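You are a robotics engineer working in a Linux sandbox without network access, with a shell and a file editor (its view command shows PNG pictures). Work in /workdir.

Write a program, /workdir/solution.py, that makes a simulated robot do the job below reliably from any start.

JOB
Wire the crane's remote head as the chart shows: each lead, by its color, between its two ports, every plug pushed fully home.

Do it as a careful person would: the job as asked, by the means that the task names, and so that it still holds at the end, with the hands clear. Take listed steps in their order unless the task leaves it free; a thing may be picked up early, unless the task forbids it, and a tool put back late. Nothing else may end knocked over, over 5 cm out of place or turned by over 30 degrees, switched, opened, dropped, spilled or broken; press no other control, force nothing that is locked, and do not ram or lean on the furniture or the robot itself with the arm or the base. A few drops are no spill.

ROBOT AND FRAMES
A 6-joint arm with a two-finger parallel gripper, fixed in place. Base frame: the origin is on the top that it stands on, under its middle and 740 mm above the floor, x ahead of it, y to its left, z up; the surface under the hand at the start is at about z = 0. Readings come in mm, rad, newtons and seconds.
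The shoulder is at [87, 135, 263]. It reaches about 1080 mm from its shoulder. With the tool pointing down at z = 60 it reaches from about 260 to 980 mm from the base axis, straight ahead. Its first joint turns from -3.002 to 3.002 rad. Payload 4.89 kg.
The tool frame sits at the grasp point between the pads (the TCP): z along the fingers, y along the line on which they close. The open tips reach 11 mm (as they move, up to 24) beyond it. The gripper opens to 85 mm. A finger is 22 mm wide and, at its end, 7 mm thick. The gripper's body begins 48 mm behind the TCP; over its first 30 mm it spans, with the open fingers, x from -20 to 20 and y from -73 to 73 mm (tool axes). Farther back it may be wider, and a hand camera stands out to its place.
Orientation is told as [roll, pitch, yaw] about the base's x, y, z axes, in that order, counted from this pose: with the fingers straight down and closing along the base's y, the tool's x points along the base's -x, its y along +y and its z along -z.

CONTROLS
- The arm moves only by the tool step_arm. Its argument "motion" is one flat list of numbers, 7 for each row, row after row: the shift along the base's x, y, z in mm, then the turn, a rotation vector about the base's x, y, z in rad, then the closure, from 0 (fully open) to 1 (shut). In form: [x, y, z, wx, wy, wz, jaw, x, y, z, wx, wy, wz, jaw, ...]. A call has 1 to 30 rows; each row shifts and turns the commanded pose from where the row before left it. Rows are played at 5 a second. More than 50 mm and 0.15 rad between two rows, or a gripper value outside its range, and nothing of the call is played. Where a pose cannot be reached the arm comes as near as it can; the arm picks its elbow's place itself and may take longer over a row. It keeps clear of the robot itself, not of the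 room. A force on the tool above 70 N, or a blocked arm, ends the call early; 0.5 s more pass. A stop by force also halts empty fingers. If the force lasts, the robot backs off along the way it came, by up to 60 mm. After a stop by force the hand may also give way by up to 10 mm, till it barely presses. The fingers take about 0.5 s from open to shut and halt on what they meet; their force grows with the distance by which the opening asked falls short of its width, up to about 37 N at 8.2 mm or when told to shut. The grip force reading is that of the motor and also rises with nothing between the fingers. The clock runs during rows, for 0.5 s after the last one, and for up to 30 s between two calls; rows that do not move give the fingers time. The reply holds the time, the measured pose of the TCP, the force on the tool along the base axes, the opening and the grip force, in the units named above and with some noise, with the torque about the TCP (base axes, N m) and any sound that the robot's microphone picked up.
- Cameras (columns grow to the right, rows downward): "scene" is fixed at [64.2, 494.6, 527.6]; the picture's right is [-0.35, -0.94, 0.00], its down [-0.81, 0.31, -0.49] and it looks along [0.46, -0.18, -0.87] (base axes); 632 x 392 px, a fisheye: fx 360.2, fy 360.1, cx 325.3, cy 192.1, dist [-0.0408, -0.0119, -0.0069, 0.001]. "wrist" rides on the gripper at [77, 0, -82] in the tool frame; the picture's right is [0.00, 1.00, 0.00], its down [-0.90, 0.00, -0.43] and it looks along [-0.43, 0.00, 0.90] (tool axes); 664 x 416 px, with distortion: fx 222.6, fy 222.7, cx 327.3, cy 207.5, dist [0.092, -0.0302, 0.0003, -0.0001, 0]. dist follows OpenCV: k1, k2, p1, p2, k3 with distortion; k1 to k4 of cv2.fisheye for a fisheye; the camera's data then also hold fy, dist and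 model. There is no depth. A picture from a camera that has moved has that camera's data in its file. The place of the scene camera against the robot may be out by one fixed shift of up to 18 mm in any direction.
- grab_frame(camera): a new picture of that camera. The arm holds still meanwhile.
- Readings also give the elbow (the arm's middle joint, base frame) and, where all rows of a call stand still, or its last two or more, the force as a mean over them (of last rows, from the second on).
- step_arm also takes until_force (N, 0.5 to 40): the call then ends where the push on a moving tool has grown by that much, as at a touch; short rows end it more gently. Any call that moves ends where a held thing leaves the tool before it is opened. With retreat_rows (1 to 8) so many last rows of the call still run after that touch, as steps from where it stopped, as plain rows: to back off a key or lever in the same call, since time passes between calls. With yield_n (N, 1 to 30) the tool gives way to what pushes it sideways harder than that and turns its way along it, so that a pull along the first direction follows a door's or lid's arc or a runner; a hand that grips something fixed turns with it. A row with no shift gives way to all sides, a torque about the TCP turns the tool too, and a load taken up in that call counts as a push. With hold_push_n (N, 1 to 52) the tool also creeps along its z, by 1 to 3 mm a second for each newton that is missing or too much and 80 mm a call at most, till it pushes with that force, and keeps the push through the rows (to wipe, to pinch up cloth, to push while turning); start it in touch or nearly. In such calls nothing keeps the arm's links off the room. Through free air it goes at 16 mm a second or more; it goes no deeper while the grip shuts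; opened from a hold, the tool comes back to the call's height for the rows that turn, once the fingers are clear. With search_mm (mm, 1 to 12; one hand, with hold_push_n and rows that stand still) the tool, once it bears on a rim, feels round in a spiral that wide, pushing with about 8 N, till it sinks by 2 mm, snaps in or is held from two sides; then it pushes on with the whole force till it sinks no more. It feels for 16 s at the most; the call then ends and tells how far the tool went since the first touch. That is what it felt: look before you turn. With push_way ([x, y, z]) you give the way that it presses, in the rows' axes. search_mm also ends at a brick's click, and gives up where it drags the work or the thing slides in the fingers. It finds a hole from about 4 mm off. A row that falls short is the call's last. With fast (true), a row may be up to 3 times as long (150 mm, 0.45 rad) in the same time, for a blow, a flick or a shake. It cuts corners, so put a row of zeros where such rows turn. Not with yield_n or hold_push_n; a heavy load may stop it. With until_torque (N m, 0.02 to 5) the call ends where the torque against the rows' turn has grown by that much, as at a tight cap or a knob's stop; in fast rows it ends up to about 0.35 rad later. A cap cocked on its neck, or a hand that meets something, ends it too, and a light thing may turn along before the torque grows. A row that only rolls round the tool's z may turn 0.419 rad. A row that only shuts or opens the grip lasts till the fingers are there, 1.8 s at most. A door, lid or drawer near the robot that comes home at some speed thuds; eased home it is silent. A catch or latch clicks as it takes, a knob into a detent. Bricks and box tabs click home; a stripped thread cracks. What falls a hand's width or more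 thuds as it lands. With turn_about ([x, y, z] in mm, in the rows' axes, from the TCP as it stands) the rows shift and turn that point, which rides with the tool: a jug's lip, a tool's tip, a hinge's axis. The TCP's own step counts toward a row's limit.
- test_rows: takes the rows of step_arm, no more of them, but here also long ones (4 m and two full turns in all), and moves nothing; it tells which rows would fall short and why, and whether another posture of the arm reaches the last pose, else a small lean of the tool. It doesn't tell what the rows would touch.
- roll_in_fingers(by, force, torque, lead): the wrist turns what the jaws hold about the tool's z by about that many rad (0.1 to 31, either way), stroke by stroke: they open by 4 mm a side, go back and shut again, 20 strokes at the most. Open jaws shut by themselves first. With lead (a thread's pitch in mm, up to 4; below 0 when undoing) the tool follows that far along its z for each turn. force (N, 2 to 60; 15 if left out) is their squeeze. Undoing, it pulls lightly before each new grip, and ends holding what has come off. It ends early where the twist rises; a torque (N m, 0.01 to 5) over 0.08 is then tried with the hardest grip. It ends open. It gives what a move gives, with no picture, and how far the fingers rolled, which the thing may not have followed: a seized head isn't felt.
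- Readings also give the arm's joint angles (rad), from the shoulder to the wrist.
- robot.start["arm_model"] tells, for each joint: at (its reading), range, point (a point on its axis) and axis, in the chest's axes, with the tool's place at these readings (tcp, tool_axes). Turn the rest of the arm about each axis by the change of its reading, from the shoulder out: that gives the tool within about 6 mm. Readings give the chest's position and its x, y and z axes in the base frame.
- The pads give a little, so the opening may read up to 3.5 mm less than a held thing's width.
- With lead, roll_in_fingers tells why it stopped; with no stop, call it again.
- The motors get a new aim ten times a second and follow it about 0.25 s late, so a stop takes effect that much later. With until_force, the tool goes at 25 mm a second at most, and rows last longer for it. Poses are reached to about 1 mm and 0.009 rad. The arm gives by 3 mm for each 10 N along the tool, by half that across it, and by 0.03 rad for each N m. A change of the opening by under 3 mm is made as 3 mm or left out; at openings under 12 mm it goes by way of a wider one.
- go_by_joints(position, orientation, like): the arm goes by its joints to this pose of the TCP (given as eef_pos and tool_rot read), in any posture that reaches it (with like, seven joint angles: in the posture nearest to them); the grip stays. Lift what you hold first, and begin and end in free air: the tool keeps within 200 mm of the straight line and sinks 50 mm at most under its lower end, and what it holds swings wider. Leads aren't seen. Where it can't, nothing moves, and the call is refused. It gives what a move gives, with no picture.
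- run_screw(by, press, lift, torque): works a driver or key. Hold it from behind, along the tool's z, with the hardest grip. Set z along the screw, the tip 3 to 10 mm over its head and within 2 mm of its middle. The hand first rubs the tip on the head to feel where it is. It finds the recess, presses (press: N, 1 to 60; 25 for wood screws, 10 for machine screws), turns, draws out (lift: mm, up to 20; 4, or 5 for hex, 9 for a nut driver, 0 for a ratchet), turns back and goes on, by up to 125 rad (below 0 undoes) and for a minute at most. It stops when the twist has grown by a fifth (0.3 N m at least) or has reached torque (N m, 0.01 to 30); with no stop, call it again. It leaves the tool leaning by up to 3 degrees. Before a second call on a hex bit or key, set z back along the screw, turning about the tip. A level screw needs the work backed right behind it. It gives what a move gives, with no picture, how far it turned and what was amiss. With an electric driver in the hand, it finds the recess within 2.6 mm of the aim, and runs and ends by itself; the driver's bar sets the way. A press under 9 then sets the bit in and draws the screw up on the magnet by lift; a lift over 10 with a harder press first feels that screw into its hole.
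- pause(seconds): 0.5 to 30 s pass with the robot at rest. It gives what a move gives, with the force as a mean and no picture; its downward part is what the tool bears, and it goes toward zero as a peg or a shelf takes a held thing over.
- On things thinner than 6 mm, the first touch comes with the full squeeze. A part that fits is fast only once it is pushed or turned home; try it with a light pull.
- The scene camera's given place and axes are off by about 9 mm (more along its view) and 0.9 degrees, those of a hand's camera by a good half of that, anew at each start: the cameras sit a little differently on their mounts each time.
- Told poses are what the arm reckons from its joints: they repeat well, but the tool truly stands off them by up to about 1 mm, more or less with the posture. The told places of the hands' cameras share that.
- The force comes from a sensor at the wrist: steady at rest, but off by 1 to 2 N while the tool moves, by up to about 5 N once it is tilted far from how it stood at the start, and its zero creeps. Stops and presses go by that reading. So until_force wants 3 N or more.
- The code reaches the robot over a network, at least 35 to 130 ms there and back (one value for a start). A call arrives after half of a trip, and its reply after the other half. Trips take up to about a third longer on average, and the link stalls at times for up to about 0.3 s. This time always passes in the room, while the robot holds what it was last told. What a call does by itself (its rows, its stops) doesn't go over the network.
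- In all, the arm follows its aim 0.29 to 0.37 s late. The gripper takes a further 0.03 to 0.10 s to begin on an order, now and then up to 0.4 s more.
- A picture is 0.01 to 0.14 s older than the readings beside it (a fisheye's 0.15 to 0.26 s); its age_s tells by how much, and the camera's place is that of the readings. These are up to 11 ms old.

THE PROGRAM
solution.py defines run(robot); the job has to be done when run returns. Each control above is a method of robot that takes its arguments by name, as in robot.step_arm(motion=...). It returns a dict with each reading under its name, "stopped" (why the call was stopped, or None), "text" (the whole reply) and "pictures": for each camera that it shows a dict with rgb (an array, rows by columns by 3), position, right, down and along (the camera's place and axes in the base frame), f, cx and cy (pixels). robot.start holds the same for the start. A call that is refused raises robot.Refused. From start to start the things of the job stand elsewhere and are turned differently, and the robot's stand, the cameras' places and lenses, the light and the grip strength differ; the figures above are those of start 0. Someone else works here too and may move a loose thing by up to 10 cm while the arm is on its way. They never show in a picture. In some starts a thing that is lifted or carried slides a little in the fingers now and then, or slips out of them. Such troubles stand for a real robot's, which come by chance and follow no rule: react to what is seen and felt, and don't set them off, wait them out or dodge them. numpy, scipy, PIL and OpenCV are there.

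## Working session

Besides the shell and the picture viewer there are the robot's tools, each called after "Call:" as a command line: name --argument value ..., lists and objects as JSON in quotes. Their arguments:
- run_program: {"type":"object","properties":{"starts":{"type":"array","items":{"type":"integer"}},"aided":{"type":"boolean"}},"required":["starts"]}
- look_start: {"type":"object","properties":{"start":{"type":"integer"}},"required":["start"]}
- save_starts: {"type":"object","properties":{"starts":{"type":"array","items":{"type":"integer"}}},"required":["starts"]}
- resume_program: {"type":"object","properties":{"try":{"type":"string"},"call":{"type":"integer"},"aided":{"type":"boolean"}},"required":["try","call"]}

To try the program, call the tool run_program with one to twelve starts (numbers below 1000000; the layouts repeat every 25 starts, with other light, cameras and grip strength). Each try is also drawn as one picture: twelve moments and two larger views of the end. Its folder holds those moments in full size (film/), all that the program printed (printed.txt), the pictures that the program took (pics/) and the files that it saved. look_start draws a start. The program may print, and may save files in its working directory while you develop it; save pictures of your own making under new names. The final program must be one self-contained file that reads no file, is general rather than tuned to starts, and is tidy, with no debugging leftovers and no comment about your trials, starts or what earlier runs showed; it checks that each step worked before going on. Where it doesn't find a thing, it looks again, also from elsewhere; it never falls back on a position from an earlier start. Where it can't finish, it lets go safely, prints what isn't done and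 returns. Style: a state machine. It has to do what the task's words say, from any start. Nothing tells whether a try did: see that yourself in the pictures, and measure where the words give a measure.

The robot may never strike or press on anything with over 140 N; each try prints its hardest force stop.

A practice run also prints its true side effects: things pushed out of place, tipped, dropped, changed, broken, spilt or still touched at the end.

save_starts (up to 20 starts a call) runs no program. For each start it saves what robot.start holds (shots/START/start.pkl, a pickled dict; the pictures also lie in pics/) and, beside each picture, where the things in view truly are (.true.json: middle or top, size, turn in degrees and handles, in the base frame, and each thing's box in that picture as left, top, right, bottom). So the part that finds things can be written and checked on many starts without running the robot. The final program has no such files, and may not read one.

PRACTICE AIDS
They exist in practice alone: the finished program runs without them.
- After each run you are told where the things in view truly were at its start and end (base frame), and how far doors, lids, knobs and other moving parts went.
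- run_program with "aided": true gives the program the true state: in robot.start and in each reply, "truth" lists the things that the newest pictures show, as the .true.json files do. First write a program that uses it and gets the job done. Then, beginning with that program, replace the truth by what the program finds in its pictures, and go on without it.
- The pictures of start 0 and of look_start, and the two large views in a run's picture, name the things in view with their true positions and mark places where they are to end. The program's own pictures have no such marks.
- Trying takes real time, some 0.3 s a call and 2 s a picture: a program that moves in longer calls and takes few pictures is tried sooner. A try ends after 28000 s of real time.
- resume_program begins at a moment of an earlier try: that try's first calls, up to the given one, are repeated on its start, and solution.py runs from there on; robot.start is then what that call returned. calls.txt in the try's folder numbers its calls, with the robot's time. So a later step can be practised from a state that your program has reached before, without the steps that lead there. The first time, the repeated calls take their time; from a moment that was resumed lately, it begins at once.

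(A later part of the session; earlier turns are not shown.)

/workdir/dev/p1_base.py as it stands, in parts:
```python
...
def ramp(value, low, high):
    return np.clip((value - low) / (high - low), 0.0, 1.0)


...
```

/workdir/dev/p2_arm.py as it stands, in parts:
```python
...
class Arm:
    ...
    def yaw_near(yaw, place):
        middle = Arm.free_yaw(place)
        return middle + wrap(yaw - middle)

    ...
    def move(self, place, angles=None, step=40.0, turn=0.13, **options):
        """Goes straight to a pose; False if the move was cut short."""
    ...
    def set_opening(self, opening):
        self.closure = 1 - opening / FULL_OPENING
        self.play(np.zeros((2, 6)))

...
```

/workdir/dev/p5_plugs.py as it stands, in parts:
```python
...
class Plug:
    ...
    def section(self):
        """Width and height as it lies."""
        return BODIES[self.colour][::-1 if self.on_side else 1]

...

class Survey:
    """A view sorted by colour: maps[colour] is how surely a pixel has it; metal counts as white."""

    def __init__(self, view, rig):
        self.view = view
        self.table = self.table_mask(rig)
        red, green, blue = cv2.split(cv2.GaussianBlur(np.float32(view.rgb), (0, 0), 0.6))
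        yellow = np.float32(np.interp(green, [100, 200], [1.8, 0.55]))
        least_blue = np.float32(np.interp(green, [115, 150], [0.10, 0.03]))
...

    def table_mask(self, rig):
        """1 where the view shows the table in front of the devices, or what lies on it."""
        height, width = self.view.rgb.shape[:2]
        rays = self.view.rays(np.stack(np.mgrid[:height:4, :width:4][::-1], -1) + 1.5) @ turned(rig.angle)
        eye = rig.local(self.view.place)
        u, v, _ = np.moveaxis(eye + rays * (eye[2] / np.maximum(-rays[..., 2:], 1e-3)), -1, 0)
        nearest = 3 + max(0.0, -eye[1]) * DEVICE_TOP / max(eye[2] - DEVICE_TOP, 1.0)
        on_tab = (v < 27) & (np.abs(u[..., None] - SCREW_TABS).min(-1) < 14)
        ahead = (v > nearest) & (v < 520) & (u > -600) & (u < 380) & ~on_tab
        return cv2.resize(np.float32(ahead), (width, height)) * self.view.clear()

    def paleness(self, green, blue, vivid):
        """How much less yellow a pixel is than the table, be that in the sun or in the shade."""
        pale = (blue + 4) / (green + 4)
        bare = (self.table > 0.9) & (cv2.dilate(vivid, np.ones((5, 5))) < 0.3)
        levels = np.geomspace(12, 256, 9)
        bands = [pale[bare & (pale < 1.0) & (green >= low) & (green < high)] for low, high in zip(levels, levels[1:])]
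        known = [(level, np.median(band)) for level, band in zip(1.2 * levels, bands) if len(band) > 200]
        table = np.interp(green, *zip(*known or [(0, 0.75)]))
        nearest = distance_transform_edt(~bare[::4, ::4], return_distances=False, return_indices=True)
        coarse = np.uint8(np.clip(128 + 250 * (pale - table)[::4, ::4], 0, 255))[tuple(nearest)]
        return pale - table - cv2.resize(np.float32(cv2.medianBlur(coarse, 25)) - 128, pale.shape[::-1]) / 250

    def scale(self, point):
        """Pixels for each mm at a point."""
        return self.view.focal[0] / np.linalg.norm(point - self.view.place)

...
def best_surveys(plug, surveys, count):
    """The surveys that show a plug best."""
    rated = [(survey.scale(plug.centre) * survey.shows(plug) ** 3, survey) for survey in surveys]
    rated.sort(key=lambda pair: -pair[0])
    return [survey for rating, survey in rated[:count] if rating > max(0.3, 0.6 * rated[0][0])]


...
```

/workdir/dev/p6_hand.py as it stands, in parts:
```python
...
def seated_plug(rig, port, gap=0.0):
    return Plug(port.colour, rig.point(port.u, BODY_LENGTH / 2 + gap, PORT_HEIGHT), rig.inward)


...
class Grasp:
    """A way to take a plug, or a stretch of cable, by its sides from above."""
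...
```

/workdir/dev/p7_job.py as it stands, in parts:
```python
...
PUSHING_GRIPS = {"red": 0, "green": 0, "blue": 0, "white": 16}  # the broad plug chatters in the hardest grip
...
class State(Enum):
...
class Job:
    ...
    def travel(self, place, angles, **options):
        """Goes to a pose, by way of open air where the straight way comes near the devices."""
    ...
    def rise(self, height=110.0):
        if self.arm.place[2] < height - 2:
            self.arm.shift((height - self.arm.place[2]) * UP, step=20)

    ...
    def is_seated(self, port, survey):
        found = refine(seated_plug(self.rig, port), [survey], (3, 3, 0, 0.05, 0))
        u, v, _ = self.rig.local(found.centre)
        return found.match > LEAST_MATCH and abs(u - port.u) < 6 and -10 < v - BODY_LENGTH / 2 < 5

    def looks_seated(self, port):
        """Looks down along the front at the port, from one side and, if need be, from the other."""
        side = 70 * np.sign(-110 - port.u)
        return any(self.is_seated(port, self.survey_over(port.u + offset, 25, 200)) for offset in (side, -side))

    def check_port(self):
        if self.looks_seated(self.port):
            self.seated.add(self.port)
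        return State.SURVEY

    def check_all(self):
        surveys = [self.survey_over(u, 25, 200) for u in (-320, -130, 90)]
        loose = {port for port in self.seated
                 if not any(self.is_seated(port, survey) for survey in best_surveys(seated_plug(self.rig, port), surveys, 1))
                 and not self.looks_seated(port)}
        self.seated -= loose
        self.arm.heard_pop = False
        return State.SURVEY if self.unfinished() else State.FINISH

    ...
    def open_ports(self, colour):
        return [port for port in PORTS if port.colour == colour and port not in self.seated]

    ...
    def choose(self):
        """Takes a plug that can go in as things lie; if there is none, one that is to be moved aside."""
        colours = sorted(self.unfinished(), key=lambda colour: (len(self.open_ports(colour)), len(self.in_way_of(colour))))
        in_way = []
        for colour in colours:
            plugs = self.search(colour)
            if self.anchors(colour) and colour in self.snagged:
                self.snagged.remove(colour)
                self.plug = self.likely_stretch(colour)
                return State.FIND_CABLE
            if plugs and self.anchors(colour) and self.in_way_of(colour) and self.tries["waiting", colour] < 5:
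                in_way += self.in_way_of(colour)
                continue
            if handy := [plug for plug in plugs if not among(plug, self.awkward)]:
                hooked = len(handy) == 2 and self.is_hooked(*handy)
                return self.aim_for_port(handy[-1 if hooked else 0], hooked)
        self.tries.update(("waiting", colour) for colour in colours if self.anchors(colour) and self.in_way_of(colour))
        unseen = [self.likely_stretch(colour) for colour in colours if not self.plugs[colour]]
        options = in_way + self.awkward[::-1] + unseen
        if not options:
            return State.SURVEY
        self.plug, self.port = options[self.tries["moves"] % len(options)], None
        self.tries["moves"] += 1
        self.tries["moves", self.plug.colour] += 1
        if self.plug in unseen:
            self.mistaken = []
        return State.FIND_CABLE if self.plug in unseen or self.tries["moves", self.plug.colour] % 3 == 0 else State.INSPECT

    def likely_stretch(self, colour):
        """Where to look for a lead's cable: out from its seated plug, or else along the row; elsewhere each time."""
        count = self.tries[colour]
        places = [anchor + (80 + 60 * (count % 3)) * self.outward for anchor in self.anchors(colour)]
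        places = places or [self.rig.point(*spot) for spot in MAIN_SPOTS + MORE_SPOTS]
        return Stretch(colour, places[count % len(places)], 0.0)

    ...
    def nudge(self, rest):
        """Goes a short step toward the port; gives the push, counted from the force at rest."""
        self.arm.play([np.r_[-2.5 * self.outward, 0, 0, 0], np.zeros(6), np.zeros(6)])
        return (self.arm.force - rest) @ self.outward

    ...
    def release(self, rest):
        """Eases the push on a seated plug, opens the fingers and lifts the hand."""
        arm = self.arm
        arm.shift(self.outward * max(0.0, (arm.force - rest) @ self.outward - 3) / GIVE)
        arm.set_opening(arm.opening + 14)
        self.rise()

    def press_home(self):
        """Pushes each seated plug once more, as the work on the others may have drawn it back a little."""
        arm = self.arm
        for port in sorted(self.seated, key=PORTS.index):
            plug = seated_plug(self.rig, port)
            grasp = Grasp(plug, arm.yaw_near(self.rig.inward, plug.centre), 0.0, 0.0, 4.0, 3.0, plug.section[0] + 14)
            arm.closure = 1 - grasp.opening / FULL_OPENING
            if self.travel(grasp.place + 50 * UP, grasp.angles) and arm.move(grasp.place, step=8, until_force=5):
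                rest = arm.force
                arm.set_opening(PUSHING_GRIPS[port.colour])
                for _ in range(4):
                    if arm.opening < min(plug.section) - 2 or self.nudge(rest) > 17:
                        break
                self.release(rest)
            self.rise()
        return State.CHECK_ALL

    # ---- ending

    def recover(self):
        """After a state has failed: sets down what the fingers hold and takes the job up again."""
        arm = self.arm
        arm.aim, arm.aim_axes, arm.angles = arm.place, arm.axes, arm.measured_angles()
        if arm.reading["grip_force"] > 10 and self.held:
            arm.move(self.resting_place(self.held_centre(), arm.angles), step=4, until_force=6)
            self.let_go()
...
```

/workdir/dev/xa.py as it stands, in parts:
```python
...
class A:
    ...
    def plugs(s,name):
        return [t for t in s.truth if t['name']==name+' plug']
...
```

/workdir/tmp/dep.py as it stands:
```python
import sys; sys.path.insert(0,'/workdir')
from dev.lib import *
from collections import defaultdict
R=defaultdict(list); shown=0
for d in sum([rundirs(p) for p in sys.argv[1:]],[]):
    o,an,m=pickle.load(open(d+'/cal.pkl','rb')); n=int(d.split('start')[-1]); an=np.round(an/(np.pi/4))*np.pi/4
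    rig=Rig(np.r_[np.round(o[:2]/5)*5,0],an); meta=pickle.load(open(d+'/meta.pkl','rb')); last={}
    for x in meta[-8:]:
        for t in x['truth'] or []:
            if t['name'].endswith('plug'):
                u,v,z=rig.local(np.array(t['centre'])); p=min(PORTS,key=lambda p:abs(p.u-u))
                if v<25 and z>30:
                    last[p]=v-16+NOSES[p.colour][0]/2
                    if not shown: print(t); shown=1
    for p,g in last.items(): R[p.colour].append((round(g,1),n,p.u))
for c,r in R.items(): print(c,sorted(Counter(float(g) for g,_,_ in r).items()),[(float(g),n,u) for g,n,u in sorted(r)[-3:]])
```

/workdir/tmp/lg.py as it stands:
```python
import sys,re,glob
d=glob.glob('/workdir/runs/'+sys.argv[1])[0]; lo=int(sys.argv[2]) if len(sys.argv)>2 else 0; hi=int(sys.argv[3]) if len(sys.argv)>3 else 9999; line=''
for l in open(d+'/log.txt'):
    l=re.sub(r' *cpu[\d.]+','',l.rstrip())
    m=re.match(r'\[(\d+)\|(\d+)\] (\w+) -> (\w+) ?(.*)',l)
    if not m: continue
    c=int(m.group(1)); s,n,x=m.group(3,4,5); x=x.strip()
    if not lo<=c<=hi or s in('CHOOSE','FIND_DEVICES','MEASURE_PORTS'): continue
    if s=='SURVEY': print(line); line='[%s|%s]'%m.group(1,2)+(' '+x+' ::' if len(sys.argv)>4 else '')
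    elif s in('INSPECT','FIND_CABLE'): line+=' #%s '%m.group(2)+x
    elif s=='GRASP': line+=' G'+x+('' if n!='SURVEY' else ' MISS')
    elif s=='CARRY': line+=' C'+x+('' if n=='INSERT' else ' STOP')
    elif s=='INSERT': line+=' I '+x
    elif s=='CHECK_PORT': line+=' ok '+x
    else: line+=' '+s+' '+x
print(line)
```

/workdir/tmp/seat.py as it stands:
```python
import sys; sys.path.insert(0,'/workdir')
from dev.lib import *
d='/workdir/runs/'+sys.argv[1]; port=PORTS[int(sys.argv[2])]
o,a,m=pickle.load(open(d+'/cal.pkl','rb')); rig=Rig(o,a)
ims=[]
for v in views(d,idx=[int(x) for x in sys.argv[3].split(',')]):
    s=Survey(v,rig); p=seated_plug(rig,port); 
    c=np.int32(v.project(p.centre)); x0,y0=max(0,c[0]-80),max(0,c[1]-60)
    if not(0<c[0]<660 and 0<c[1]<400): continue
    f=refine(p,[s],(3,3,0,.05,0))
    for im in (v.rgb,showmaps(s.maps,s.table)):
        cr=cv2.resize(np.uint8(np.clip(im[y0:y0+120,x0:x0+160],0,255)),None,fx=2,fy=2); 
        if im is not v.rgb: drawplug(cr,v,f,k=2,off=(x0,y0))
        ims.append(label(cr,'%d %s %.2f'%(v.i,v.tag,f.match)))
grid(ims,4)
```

View /workdir/tmp/g.png

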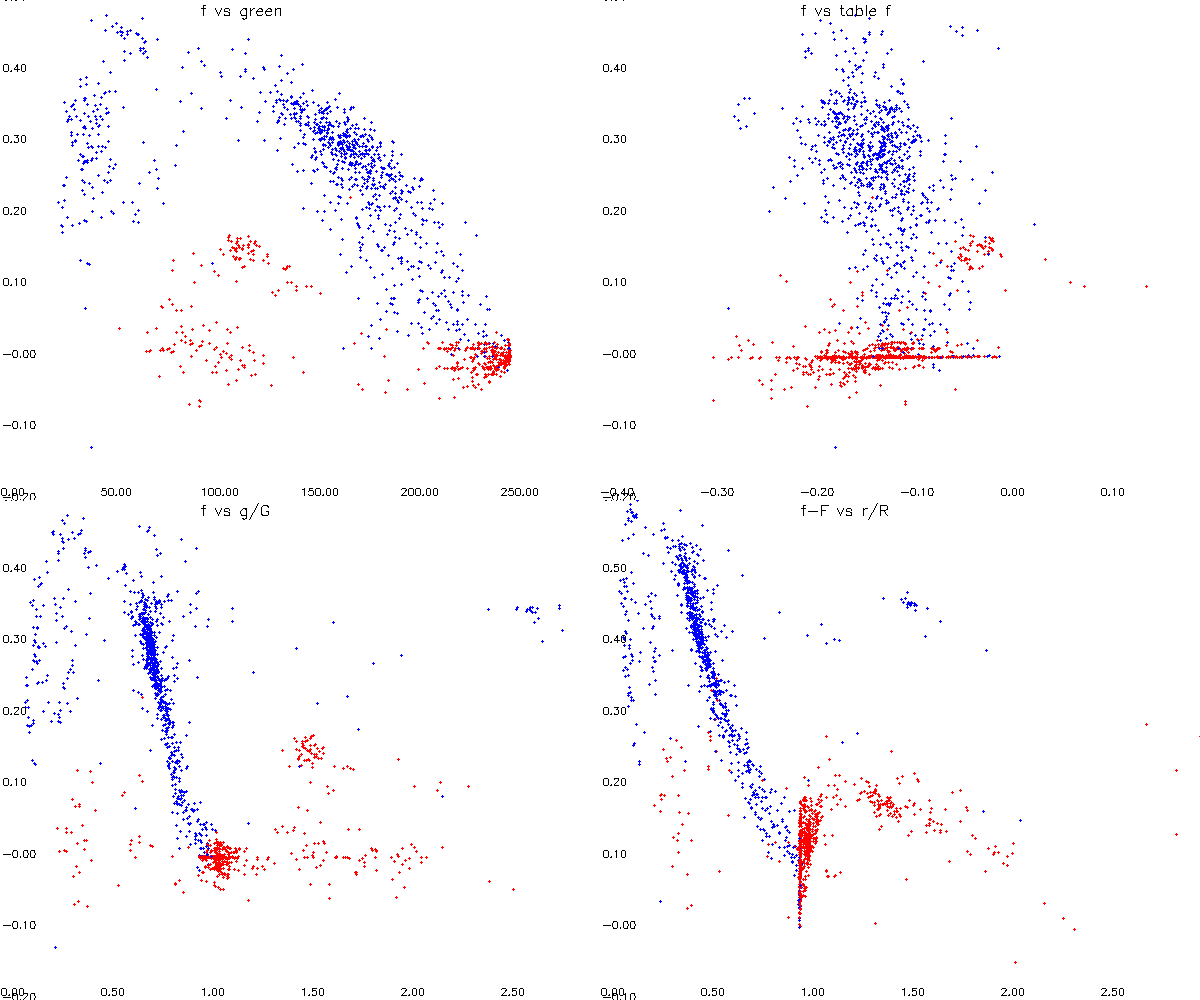

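```bash
cd /workdir && python - <<'E'
s=open('dev/p5_plugs.py').read()
old=s[s.index('class Survey:'):s.index('    def table_mask(self, rig):')]
new='''def surroundings(image, mask):
    """The median of the masked pixels round each pixel of an 8-bit image."""
    nearest = distance_transform_edt(~mask[::4, ::4], return_distances=False, return_indices=True)
    return cv2.resize(np.float32(cv2.medianBlur(image[::4, ::4][tuple(nearest)], 25)), mask.shape[::-1])


def blueness(red, blue):
    return (blue - red) / (blue + red + 60)


class Survey:
    """A view sorted by colour: maps[colour] is how surely a pixel has it; metal counts as white."""

    def __init__(self, view, rig):
        self.view = view
        self.table = self.table_mask(rig)
        red, green, blue = cv2.split(cv2.GaussianBlur(np.float32(view.rgb), (0, 0), 0.6))
        yellow = np.float32(np.interp(green, [100, 200], [1.8, 0.55])) * np.maximum(green - blue, 0)
        self.strengths = {
            "red": ((red - green - yellow) / np.minimum(red + green + 40, 300) - 0.025) / 0.08,
            "green": ((green - np.maximum(red, blue)) / (red + green + 40) - 0.02) / 0.08,
            "blue": (blueness(red, blue) - self.least_blueness(green)) / 0.07 * ramp(blue - green, -4, 4)}
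        self.maps = {colour: ramp(strength, 0, 1) for colour, strength in self.strengths.items()}
        vivid = np.maximum.reduce(list(self.maps.values()))
        pale = self.paleness(green, blue, vivid)
        fringe = cv2.dilate(self.maps["blue"], np.ones((3, 3)))
        self.strengths["white"] = np.minimum((pale - 0.04) / 0.12, 1.6) * (1 - np.maximum(vivid, fringe))
        self.strengths["blue"] = np.maximum(self.strengths["blue"], fringe * ramp(pale, 0.1, 0.4))
        self.maps = {colour: ramp(strength, 0, 1) for colour, strength in self.strengths.items()}
        self.bare = self.table * (1 - np.maximum.reduce(list(self.maps.values())))

'''
s=s.replace(old,new)
old=s[s.index('    def paleness(self'):s.index('    def scale(self, point)')]
new='''    def least_blueness(self, green):
        """Where blue begins; in the shade, white is lit by the sky, but it stays brighter than the table."""
        table_red, table_green, table_blue = cv2.split(surroundings(self.view.rgb, self.table > 0.9))
        skylit = (blueness(table_red, table_blue) + 0.2) * ramp(green / (table_green + 1), 1.05, 1.25)
        return np.maximum(np.float32(np.interp(green, [115, 150], [0.10, 0.03])), skylit)

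    def paleness(self, green, blue, vivid):
        """How much less yellow a pixel is than the table, be that in the sun or in the shade."""
        pale = (blue + 4) / (green + 4)
        bare = (self.table > 0.9) & (cv2.dilate(vivid, np.ones((5, 5))) < 0.3)
        levels = np.geomspace(12, 256, 9)
        bands = [pale[bare & (pale < 1.0) & (green >= low) & (green < high)] for low, high in zip(levels, levels[1:])]
        known = [(level, np.median(band)) for level, band in zip(1.2 * levels, bands) if len(band) > 200]
        pale = pale - np.interp(green, *zip(*known or [(0, 0.75)]))
        return pale - (surroundings(np.uint8(np.clip(128 + 250 * pale, 0, 255)), bare) - 128) / 250

'''
s=s.replace(old,new)
open('dev/p5_plugs.py','w').write(s)

s=open('dev/p7_job.py').read()
old=s[s.index('    def press_home(self):'):s.index('    # ---- ending')]
new='''    def feels_home(self, port):
        """Grips where the port's plug should sit and pushes it in; False if there is no plug or no firm stop."""
        arm, plug, firm = self.arm, seated_plug(self.rig, port), False
        grasp = Grasp(plug, arm.yaw_near(self.rig.inward, plug.centre), 0.0, 0.0, 4.0, 3.0, plug.section[0] + 14)
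        arm.closure = 1 - grasp.opening / FULL_OPENING
        if self.travel(grasp.place + 50 * UP, grasp.angles) and arm.move(grasp.place, step=8, until_force=5):
            rest = arm.force
            arm.set_opening(PUSHING_GRIPS[port.colour])
            firm = arm.opening > plug.section[0] - 2.5 and any(self.nudge(rest) > 17 for _ in range(5))
            self.release(rest)
        self.rise()
        return firm

    def press_home(self):
        """Pushes each seated plug once more, as the work on the others may have drawn it back a little."""
        for port in sorted(self.seated, key=PORTS.index):
            if not self.feels_home(port) and not self.looks_seated(port):
                self.seated.remove(port)
        return State.CHECK_ALL

'''
s=s.replace(old,new)
s=s.replace("        if self.looks_seated(self.port):\n","        if self.looks_seated(self.port) or self.feels_home(self.port):\n")
old=s[s.index('        loose = {port for port in self.seated'):s.index('        self.arm.heard_pop = False')]
new='''        for port in sorted(self.seated, key=PORTS.index):
            best = best_surveys(seated_plug(self.rig, port), surveys, 1)
            if not (best and self.is_seated(port, best[0]) or self.looks_seated(port) or self.feels_home(port)):
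                self.seated.remove(port)
'''
s=s.replace(old,new)
open('dev/p7_job.py','w').write(s)
E
python tmp/seat.py 037_start129 7 111,194,195,270,117; cat tmp/sv.py | head -40; grep -n "PRESS_HOME" runs/037_start126/moves.txt | cut -c1-170 | sed -n 1,40p
```

```text
import sys,time; sys.path.insert(0,'/workdir')
from dev.lib import *
for d in rundirs(sys.argv[1]):
    o,an,m=pickle.load(open(d+'/cal.pkl','rb')); rig=Rig(o,an); n=int(d.split('start')[-1])
    V=views(d,mount=m,tag='SURVEY')[:3]; S=[Survey(v,rig) for v in V]
    print(n,'sat%.2f'%np.mean([((v.rgb[...,2]>235)*s.table).sum()/s.table.sum() for v,s in zip(V,S)]),[v.i for v in V][0],' '.join(c[0]+':'+','.join('%.2f'%p.match+('(%.0f,%.0f)'%tuple(rig.local(p.centre)[:2]) if c=='white' else '') for p in find_plugs(c,S,rig)[:4]) for c in COLOURS))
428:428 PRESS_HOME t 689.8 28 {} [147.8, -854.3, 106.6] [0.0, 0.0, -3.139] F [-0.2, 1.7, 0.3] w 27.2 0.1 q7 1.515  []
429:429 PRESS_HOME t 692.7 8 {'until_force': 5} [147.9, -854.2, 57.3] [0.0, 0.0, -3.139] F [0.2, 0.3, -0.1] w 27.2 0.1 q7 1.515  []
430:430 PRESS_HOME t 694.0 2 {} [148.1, -854.7, 57.6] [0.002, 0.0, 3.138] F [0.0, 0.1, 0.1] w 13.2 36.1 q7 1.52  ['mean force: [0.19, -0.25, 0.04]']
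431:431 PRESS_HOME t 695.4 3 {} [148.0, -854.7, 57.7] [0.002, 0.004, 3.14] F [5.2, -0.3, 0.1] w 13.2 36.1 q7 1.517  ['mean force: [4.59, -0.41, 0.11]']
432:432 PRESS_HOME t 696.7 3 {} [147.9, -854.7, 57.8] [0.003, 0.009, 3.142] F [9.7, -1.2, 0.1] w 13.2 36.0 q7 1.515  ['mean force: [9.61, -1.24, 0.0]']
433:433 PRESS_HOME t 698.0 3 {} [147.8, -854.7, 57.8] [0.003, 0.012, -3.141] F [15.0, -2.0, 0.2] w 13.2 35.8 q7 1.513  ['mean force: [14.64, -2.09, -0.04]']
434:434 PRESS_HOME t 699.4 3 {} [147.7, -854.7, 57.5] [0.003, 0.016, -3.14] F [23.5, -1.9, 0.5] w 13.2 35.8 q7 1.51  ['mean force: [22.09, -2.22, -0.03]']
435:435 PRESS_HOME t 700.5 2 {} [147.9, -854.8, 57.3] [0.003, 0.005, 3.14] F [5.7, -0.6, -0.1] w 13.2 36.3 q7 1.517  []
436:436 PRESS_HOME t 702.3 2 {} [148.0, -854.8, 57.3] [0.003, 0.005, 3.14] F [1.1, 0.8, -0.4] w 26.8 0.1 q7 1.517  ['mean force: [0.67, 0.89, -0.22]']
437:437 PRESS_HOME t 703.8 4 {} [145.4, -854.6, 109.6] [0.003, 0.005, 3.14] F [0.0, 1.1, -0.2] w 26.8 0.0 q7 1.515  []
438:438 PRESS_HOME t 705.4 4 {} [149.1, -749.8, 107.0] [-0.002, -0.002, 3.14] F [0.1, 0.3, -0.1] w 26.8 0.1 q7 1.513  []
439:439 PRESS_HOME t 708.2 8 {'until_force': 5} [149.2, -750.0, 57.6] [-0.002, -0.002, 3.14] F [0.3, 0.7, 0.8] w 26.8 0.1 q7 1.513  []
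440:440 PRESS_HOME t 709.6 2 {} [149.3, -750.0, 57.7] [-0.002, -0.002, 3.14] F [0.9, 0.4, 0.4] w 13.2 35.4 q7 1.513  ['mean force: [0.59, 0.85, 0.57]']
441:441 PRESS_HOME t 710.9 3 {} [149.2, -749.9, 57.8] [-0.002, 0.001, 3.142] F [6.0, 0.4, 0.5] w 12.8 35.9 q7 1.511  ['mean force: [5.61, 0.19, 0.73]']
442:442 PRESS_HOME t 712.3 3 {} [149.1, -749.8, 57.9] [0.0, 0.007, -3.14] F [11.6, -0.4, 0.8] w 12.8 36.1 q7 1.508  ['mean force: [11.36, -0.58, 0.57]']
443:443 PRESS_HOME t 713.6 3 {} [149.0, -749.8, 58.0] [0.0, 0.012, -3.138] F [21.3, -0.6, 0.8] w 12.8 35.7 q7 1.504  ['mean force: [20.01, -0.76, 0.78]']
444:444 PRESS_HOME t 714.7 2 {} [149.1, -749.8, 57.8] [0.0, 0.001, 3.142] F [3.1, -1.5, -0.2] w 12.8 35.5 q7 1.511  []
445:445 PRESS_HOME t 716.1 2 {} [147.9, -749.5, 57.6] [0.0, 0.0, 3.142] F [0.6, 0.4, -0.4] w 26.8 0.1 q7 1.51  ['mean force: [1.06, 0.31, -0.15]']
446:446 PRESS_HOME t 717.6 4 {} [148.1, -749.5, 110.1] [0.0, 0.0, 3.142] F [0.6, 0.4, -1.2] w 26.8 0.0 q7 1.51  []
447:447 PRESS_HOME t 719.0 3 {} [149.7, -690.2, 107.5] [0.0, 0.001, 3.142] F [-0.4, 0.1, 0.2] w 30.0 0.0 q7 1.506  []
448:448 PRESS_HOME t 721.9 8 {'until_force': 5} [149.2, -690.1, 56.6] [0.0, 0.0, 3.142] F [1.1, 0.9, 0.3] w 30.0 0.0 q7 1.506  []
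449:449 PRESS_HOME t 723.3 2 {} [149.2, -690.0, 56.7] [0.0, 0.001, 3.142] F [0.7, 1.3, 0.2] w 15.2 35.9 q7 1.506  ['mean force: [0.75, 0.92, 0.28]']
450:450 PRESS_HOME t 724.6 3 {} [149.1, -689.9, 56.8] [0.0, 0.005, -3.139] F [6.6, 0.2, 0.7] w 15.2 35.8 q7 1.503  ['mean force: [6.2, 0.28, 0.37]']
451:451 PRESS_HOME t 725.9 3 {} [149.0, -689.8, 56.9] [0.002, 0.01, -3.138] F [12.5, -0.6, 0.1] w 15.2 36.0 q7 1.497  ['mean force: [12.49, -0.54, 0.25]']
452:452 PRESS_HOME t 727.3 3 {} [148.8, -689.8, 57.0] [0.0, 0.015, -3.138] F [20.0, 1.1, 0.9] w 15.2 35.8 q7 1.496  ['mean force: [20.08, 0.64, 0.65]']
453:453 PRESS_HOME t 728.4 2 {} [149.0, -689.9, 56.8] [0.0, 0.005, -3.142] F [4.7, 1.4, 0.1] w 15.2 35.7 q7 1.503  []
454:454 PRESS_HOME t 730.2 2 {} [149.0, -689.8, 56.8] [0.0, 0.005, -3.142] F [0.2, 0.8, -0.1] w 28.8 0.0 q7 1.503  ['mean force: [0.57, 0.76, 0.2]']
455:455 PRESS_HOME t 731.7 4 {} [147.6, -689.5, 109.4] [0.007, 0.002, 3.133] F [0.3, 1.6, -0.4] w 28.8 0.1 q7 1.51  []
456:456 PRESS_HOME t 733.1 3 {} [149.8, -630.1, 106.6] [0.002, 0.002, 3.142] F [0.1, 0.1, -0.2] w 28.8 0.1 q7 1.501  []
457:457 PRESS_HOME t 736.0 8 {'until_force': 5} [149.8, -630.1, 56.7] [0.002, 0.002, 3.14] F [1.2, 0.6, -0.4] w 28.8 0.0 q7 1.501  []
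458:458 PRESS_HOME t 737.3 2 {} [149.8, -630.1, 56.6] [0.004, 0.002, 3.142] F [1.4, 0.3, -0.4] w 15.2 35.7 q7 1.501  ['mean force: [1.21, 0.17, -0.29]']
459:459 PRESS_HOME t 738.6 3 {} [149.7, -630.1, 56.7] [0.004, 0.005, -3.142] F [7.2, -0.1, 0.0] w 15.2 35.9 q7 1.497  ['mean force: [7.05, -0.03, -0.06]']
460:460 PRESS_HOME t 740.0 3 {} [149.6, -630.1, 56.9] [0.002, 0.01, -3.14] F [15.0, 1.3, 0.6] w 15.2 35.9 q7 1.494  ['mean force: [14.61, 0.96, 0.32]']
461:461 PRESS_HOME t 741.3 3 {} [149.5, -630.0, 57.0] [0.002, 0.015, -3.14] F [22.1, 0.4, 0.4] w 15.2 35.9 q7 1.491  ['mean force: [21.3, 0.7, 0.35]']
462:462 PRESS_HOME t 742.4 2 {} [149.7, -630.1, 56.7] [0.002, 0.005, -3.142] F [5.5, 0.8, -0.3] w 14.8 36.1 q7 1.497  []
463:463 PRESS_HOME t 744.2 2 {} [149.7, -630.1, 56.7] [0.002, 0.005, -3.142] F [1.1, 0.9, 0.0] w 28.8 0.0 q7 1.497  ['mean force: [1.2, 0.7, -0.16]']
464:464 PRESS_HOME t 745.7 4 {} [148.1, -630.3, 110.7] [-0.002, -0.004, -3.142] F [0.3, 0.5, -0.9] w 28.8 0.0 q7 1.499  []
465:465 PRESS_HOME t 747.3 4 {} [150.1, -534.8, 107.4] [-0.002, -0.002, -3.142] F [0.5, 0.7, 0.4] w 28.8 0.1 q7 1.489  []
466:466 PRESS_HOME t 750.2 8 {'until_force': 5} [149.9, -535.0, 56.3] [-0.003, -0.002, -3.142] F [0.4, 1.3, 0.0] w 28.8 0.0 q7 1.489  []
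467:467 PRESS_HOME t 752.0 2 {} [149.9, -535.0, 56.4] [-0.003, -0.002, -3.142] F [0.8, 1.0, 0.6] w 14.8 35.3 q7 1.489  ['mean force: [0.66, 1.32, 0.27]']
```

View /workdir/tmp/g.png

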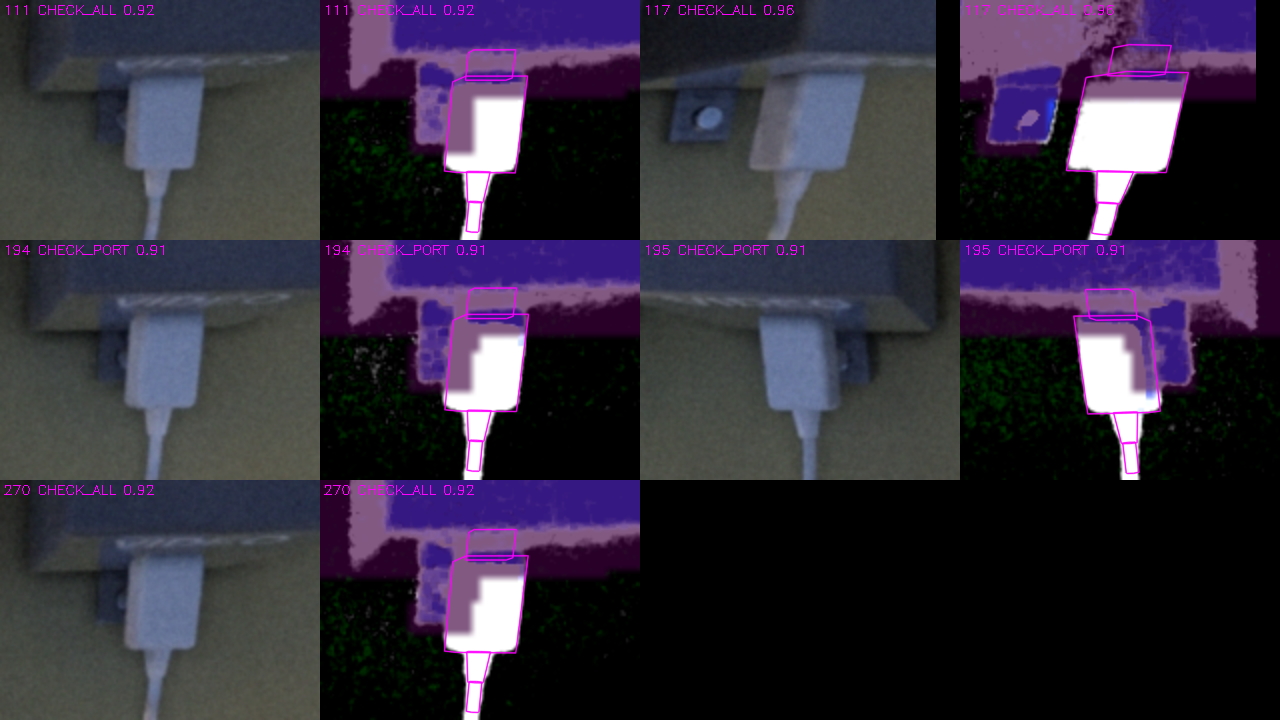

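```bash
cd /workdir && python - <<'E'
s=open('dev/p7_job.py').read()
s=s.replace('''        unseen = [self.likely_stretch(colour) for colour in colours if not self.plugs[colour]]
        options = in_way + self.awkward[::-1] + unseen
        if not options:
            return State.SURVEY
''','''        missing = [colour for colour in colours if not self.plugs[colour]]
        filled = {port for colour in missing for port in self.open_ports(colour) if self.looks_seated(port)}
        self.seated |= filled
        unseen = [self.likely_stretch(colour) for colour in missing if not filled]
        options = in_way + self.awkward[::-1] + unseen
        if not options:
            return State.SURVEY
''')
open('dev/p7_job.py','w').write(s)
E
sed -i "s/^for d in rundirs(sys.argv\[1\]):/for d in [d for d in rundirs(sys.argv[1]) if os.path.exists(d+'\/cal.pkl') and not d.endswith('037_start135')]:/" tmp/sv.py; python tmp/sv.py '037*' | cut -c1-200; cat solution.py
```

```text
126 sat0.02 16 r:0.87,0.87 g:0.84,0.77 b:0.81,0.68 w:0.87(-112,220),0.86(-122,169),0.55(-183,167),0.36(-197,117)
129 sat0.03 16 r:0.89,0.82 g:0.89,0.89 b:0.82,0.81,0.56 w:0.90(-135,67),0.86(-130,119),0.23(-237,111)
130 sat0.04 16 r:0.84,0.83 g:0.78,0.61 b:0.77,0.73 w:0.88(-190,82),0.84(-183,133),0.38(-302,196),0.34(-263,160)
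134 sat0.04 16 r:0.86,0.83 g:0.71,0.68 b:0.83,0.81,0.51 w:0.91(-273,78),0.87(-260,128),0.80(-96,369),0.80(-187,388)
138 sat0.03 16 r:0.86,0.85 g:0.80,0.77 b:0.81,0.79 w:0.86(-138,185),0.84(-128,238),0.46(-212,123),0.33(-216,88)
140 sat0.01 16 r:0.81,0.79 g:0.85,0.79 b:0.83,0.81 w:0.89(-87,53),0.88(-89,105),0.48(56,25),0.39(-216,107)
144 sat0.02 16 r:0.88,0.87 g:0.86,0.77 b:0.79,0.78 w:0.88(-94,111),0.87(-123,67),0.51(-244,159),0.48(-238,171)
145 sat0.04 16 r:0.85,0.84 g:0.83,0.82 b:0.79,0.79 w:0.86(-159,103),0.85(-179,55),0.44(-195,197),0.43(-173,151)
146 sat0.01 16 r:0.86,0.85 g:0.90,0.87 b:0.84,0.83 w:0.92(-271,55),0.90(-266,109),0.35(-263,218),0.22(-226,179)
147 sat0.20 16 r:0.81,0.79 g:0.85,0.80 b:0.79,0.78 w:0.86(-127,102),0.66(-115,153),0.46(-218,117),0.41(-210,167)
149 sat0.08 16 r:0.83,0.83 g:0.82,0.72,0.33 b:0.81,0.81 w:0.89(-134,120),0.88(-148,70),0.39(-146,167),0.30(-142,220)
import sys; sys.path.insert(0,"/workdir")
from dev.drive import *
def run(robot):
    drive(robot,maxsteps=220)
```

Call:
run_program --starts '[129,135,130,26]' --aided true

```text
start 129: the program ran to its end; ended at 697 s after 455 calls; force stops 0; side effects: none; picture: runs/038_start129/film.png
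truly, at the start (base frame, mm): red lead middle [827.0, 310.0, 3.0]; red plug middle [735.0, 379.0, 7.0], turned 66.0 degrees; red plug middle [714.0, 331.0, 7.0], turned 66.0 degrees; green lead middle [711.0, 384.0, 3.0]; green plug middle [582.0, 410.0, 7.0], turned 90.0 degrees; green plug middle [582.0, 358.0, 7.0], turned 90.0 degrees; blue lead middle [261.0, 356.0, 3.0]; blue plug middle [389.0, 387.0, 7.0], turned -88.0 degrees; blue plug middle [391.0, 335.0, 7.0], turned -88.0 degrees; white lead middle [400.0, 334.0, 3.0]; white plug middle [514.0, 349.0, 7.0], turned -96.0 degrees; white plug middle [509.0, 298.0, 7.0], turned -95.0 degrees; wiring chart middle [541.0, -20.0, 183.0], turned 180.0 degrees
truly, at the end (base frame, mm): red lead middle [752.0, 350.0, 22.0]; green lead middle [564.0, 362.0, 19.0]; green plug middle [485.0, 239.0, 40.0], turned -180.0 degrees; green plug middle [640.0, 239.0, 40.0], turned -180.0 degrees; blue lead middle [505.0, 361.0, 20.0]; blue plug middle [580.0, 239.0, 40.0], turned -180.0 degrees; blue plug middle [425.0, 239.0, 40.0], turned 180.0 degrees; white lead middle [307.0, 349.0, 20.0]; white plug middle [365.0, 242.0, 40.0], turned -180.0 degrees; white plug middle [250.0, 242.0, 39.0], turned 180.0 degrees
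R R W G G b:? B^ W B | 8 {}

start 135: the program ran to its end; ended at 830 s after 502 calls; force stops 0; side effects: none; picture: runs/038_start135/film.png
truly, at the start (base frame, mm): red lead middle [293.0, -830.0, 3.0]; red plug middle [363.0, -744.0, 7.0], turned -33.0 degrees; red plug middle [320.0, -716.0, 7.0], turned -33.0 degrees; green lead middle [350.0, -709.0, 7.0]; green plug middle [334.0, -639.0, 7.0], turned -28.0 degrees; green plug middle [288.0, -614.0, 7.0], turned -28.0 degrees; blue lead middle [449.0, -298.0, 3.0]; blue plug middle [450.0, -429.0, 7.0], turned 169.0 degrees; blue plug middle [399.0, -419.0, 7.0], turned 169.0 degrees; white lead middle [389.0, -459.0, 3.0]; white plug middle [359.0, -570.0, 6.0], turned 152.0 degrees; white plug middle [313.0, -546.0, 6.0], turned 152.0 degrees
truly, at the end (base frame, mm): red lead middle [348.0, -806.0, 23.0]; green lead middle [348.0, -580.0, 27.0]; green plug middle [239.0, -535.0, 40.0], turned 90.0 degrees; green plug middle [239.0, -690.0, 40.0], turned 90.0 degrees; blue lead middle [340.0, -509.0, 41.0]; blue plug middle [239.0, -630.0, 40.0], turned -90.0 degrees; blue plug middle [239.0, -475.0, 40.0], turned 90.0 degrees; white lead middle [347.0, -373.0, 21.0]; white plug middle [242.0, -415.0, 40.0], turned 90.0 degrees; white plug middle [242.0, -300.0, 40.0], turned 90.0 degrees
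R R W srch G srch rock B^ w:miss W G b:tip B | 8 {}

start 130: the program ran to its end; ended at 817 s after 528 calls; force stops 1, the hardest at 70 N; side effects: none; picture: runs/038_start130/film.png
truly, at the start (base frame, mm): red lead middle [678.0, 345.0, 4.0]; red plug middle [563.0, 357.0, 7.0], turned 95.0 degrees; red plug middle [571.0, 306.0, 7.0], turned 96.0 degrees; green lead middle [671.0, 359.0, 4.0]; green plug middle [581.0, 453.0, 7.0], turned 61.0 degrees; green plug middle [548.0, 410.0, 7.0], turned 53.0 degrees; blue lead middle [252.0, 334.0, 3.0]; blue plug middle [341.0, 430.0, 7.0], turned -54.0 degrees; blue plug middle [371.0, 388.0, 7.0], turned -54.0 degrees; white lead middle [347.0, 342.0, 4.0]; white plug middle [462.0, 364.0, 7.0], turned -98.0 degrees; white plug middle [455.0, 312.0, 7.0], turned -98.0 degrees
truly, at the end (base frame, mm): red lead middle [752.0, 350.0, 22.0]; red plug middle [700.0, 242.0, 40.0], turned 180.0 degrees; red plug middle [805.0, 242.0, 40.0], turned -180.0 degrees; green lead middle [564.0, 362.0, 20.0]; green plug middle [485.0, 240.0, 40.0], turned 180.0 degrees; green plug middle [640.0, 240.0, 40.0], turned -180.0 degrees; blue lead middle [446.0, 262.0, 43.0]; blue plug middle [580.0, 240.0, 40.0], turned 0.0 degrees; blue plug middle [425.0, 240.0, 40.0], turned -180.0 degrees; white lead middle [282.0, 324.0, 27.0]; white plug middle [367.0, 244.0, 40.0], turned 174.0 degrees; white plug middle [250.0, 242.0, 40.0], turned 180.0 degrees
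R R W G B^ w:bad w:? G w:? w:mv W B | 8 {}

start 26: the program ran to its end; ended at 836 s after 517 calls; force stops 0; side effects: none; picture: runs/038_start26/film.png
truly, at the start (base frame, mm): red lead middle [246.0, -721.0, 3.0]; red plug middle [238.0, -606.0, 7.0], turned 17.0 degrees; red plug middle [188.0, -622.0, 7.0], turned 17.0 degrees; green lead middle [394.0, -791.0, 3.0]; green plug middle [392.0, -659.0, 7.0], turned 12.0 degrees; green plug middle [341.0, -670.0, 7.0], turned 12.0 degrees; blue lead middle [323.0, -379.0, 3.0]; blue plug middle [301.0, -508.0, 7.0], turned 159.0 degrees; blue plug middle [253.0, -490.0, 7.0], turned 159.0 degrees; white lead middle [335.0, -470.0, 10.0]; white plug middle [349.0, -583.0, 7.0], turned 169.0 degrees; white plug middle [298.0, -573.0, 7.0], turned 169.0 degrees; wiring chart middle [-119.0, -570.0, 183.0], turned 90.0 degrees
truly, at the end (base frame, mm): red lead middle [250.0, -802.0, 22.0]; red plug middle [141.0, -750.0, 40.0], turned 90.0 degrees; red plug middle [141.0, -855.0, 40.0], turned 90.0 degrees; green lead middle [262.0, -614.0, 20.0]; green plug middle [139.0, -535.0, 40.0], turned 90.0 degrees; green plug middle [139.0, -690.0, 40.0], turned 90.0 degrees; blue lead middle [262.0, -551.0, 21.0]; blue plug middle [139.0, -630.0, 40.0], turned 90.0 degrees; blue plug middle [139.0, -475.0, 40.0], turned 90.0 degrees; white lead middle [247.0, -349.0, 24.0]; white plug middle [142.0, -415.0, 40.0], turned 90.0 degrees; white plug middle [142.0, -300.0, 39.0], turned 90.0 degrees
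R R W w:? G w:? G w:? B srch rock w:noins srch W B | 8 {}
```

```bash
cd /workdir && python tmp/lg.py 038_start130 | cut -c1-260; grep -n "70\b.*N\|force on" runs/038_start130/moves.txt | cut -c1-300 | head; python tmp/dep.py '038*'
```

```text
[37|18] #22 R(-62,75,6) h-85 m0.84 >165 {FL-33 b0 op28 sw85 f0 c14} Gw12.7 C(0.1,-0.1,0.1) p0 I 0.8:12S ok 
[77|28] #31 R(-16,134,6) h-59 m0.87 >60 {FL-33 b0 op28 sw59 f14 c70} Gw13.2 C(0.1,-0.6,0.5) p0 I 1.1:13 ok 
[114|37] #41 W(-189,82,6) h82 m0.89 >-390 {L0 b4 op36 sw-82 f0 c15} Gw21.1 C(0.4,-0.3,0.7) p0 I -1.8:17 ok 
[155|47] #52 G(-50,168,7) h-97 m0.79 >0 {FL-33 b0 op30 sw97 f0 c44} Gw14.8 C(0.3,-0.1,-0.4) p0 I 0.8:11 ok 
[197|58] #67 B(-275,153,7) h126 m0.79 >-215 HIGH {L0 b1 hi op30 sw-126 f130 c31} Gw15.3 C(1.2,-0.5,0.3) p0 I 1.0:13 ok seated?-215 True m0.56(0,-1,0) true(-0,0,-0)
[251|73] #76 W(-185,132,6) h91 m0.78 >-275 {L0 b4 op36 sw-91 f48 c24} Gw3.2 PUT_DOWN to(-267,190)
[275|80] #83 W(-208,99,6) h82 m0.82 >-275 {none of 288} #87 G(-37,221,7) h-95 m0.81 >-155 {FL-33 b0 op30 sw95 f0 c100} Gw14.8 C(0.8,-0.3,0.5) p0 I 0.9:12S ok 
[321|93] #96 W(-207,100,6) h82 m0.83 >-275 {none of 288} #100 W(-207,99,6) h82 m0.82 >aside {FL0 b-14 op36 f39 c4} Gw21.1 PUT_DOWN to(-288,158)
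[353|104] #107 W(-268,149,6) h85 m0.77 >-275 {L20 b2 op36 sw-85 f0 c7} Gw20.9 C(-0.3,-0.9,-0.2) p0 I -1.2:18S ok 
[394|113] #116 B(-305,173,7) h-160 m0.78 ERR(14,1,0) dy-179 tp0 >-60 {L0 b4 op30 sw-200 f0 c31} Gw15.3 C(13.8,-0.8,-0.2) p0 y-179 I 0.8:10 ok 
[432|122] PRESS_HOME  CHECK_ALL  FINISH 
70:70 INSERT t 112.1 3 {} [805.7, 264.8, 61.4] [-0.002, 0.567, 1.569] F [2.2, 11.0, -1.2] w 12.7 27.3 q7 -1.187  ['mean force: [2.39, 11.0, -1.22]']
170:170 INSPECT t 252.1 4 {} [592.6, 398.2, 85.5] [0.0, 0.002, -0.126] F [0.1, 0.0, 0.1] w 85.3 0.1 q7 0.564  []
269:269 GRASP t 422.1 6 {'until_force': 6} [451.0, 361.5, 34.8] [-0.002, 0.003, 0.016] F [-0.1, -1.7, 4.0] w 36.8 0.1 q7 0.475 stopped in row 5: the force on the tool changed by as much as was asked; the commanded pos []
270:270 GRASP t 423.2 2 {} [451.3, 361.6, 34.6] [-0.009, 0.0, 0.017] F [0.4, -0.1, 0.1] w 3.2 27.2 q7 0.478 stopped in row 1: the force on the tool passed its limit at 70 N (the readings are from af ['mean force: [-0.97, -1.91, 5.42]']
272:272 PUT_DOWN t 426.3 11 {'until_force': 6.0} [439.7, 370.0, 45.4] [-0.01, 0.0, -0.096] F [0.4, -2.6, 0.5] w 2.8 26.9 q7 0.618 stopped in row 3: the force on the tool changed by as much as was asked; the commanded pos []
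351:351 PUT_DOWN t 549.0 6 {'until_force': 6} [360.2, 376.3, 26.5] [0.002, 0.002, 2.199] F [0.3, -0.4, 1.9] w 20.9 26.9 q7 -1.583 stopped in row 6: the force on the tool changed by as much as was asked; the commanded pos []
{'name': 'red plug', 'centre': [141.0, -750.0, 40.0], 'size': [13.0, 13.0, 42.0], 'yaw': 90.0, 'tilt': 90, 'foot_top_z': [34.0, 47.0]}
red [(-0.0, 6), (1.0, 2)] [(-0.0, 135, 165), (1.0, 130, 60), (1.0, 130, 165)]
green [(-0.5, 6), (0.5, 2)] [(-0.5, 135, 0), (0.5, 130, -155), (0.5, 130, 0)]
blue [(-0.5, 6), (0.5, 2)] [(-0.5, 135, -60), (0.5, 130, -215), (0.5, 130, -60)]
white [(0.5, 7), (2.5, 1)] [(0.5, 135, -390), (0.5, 135, -275), (2.5, 130, -275)]
```

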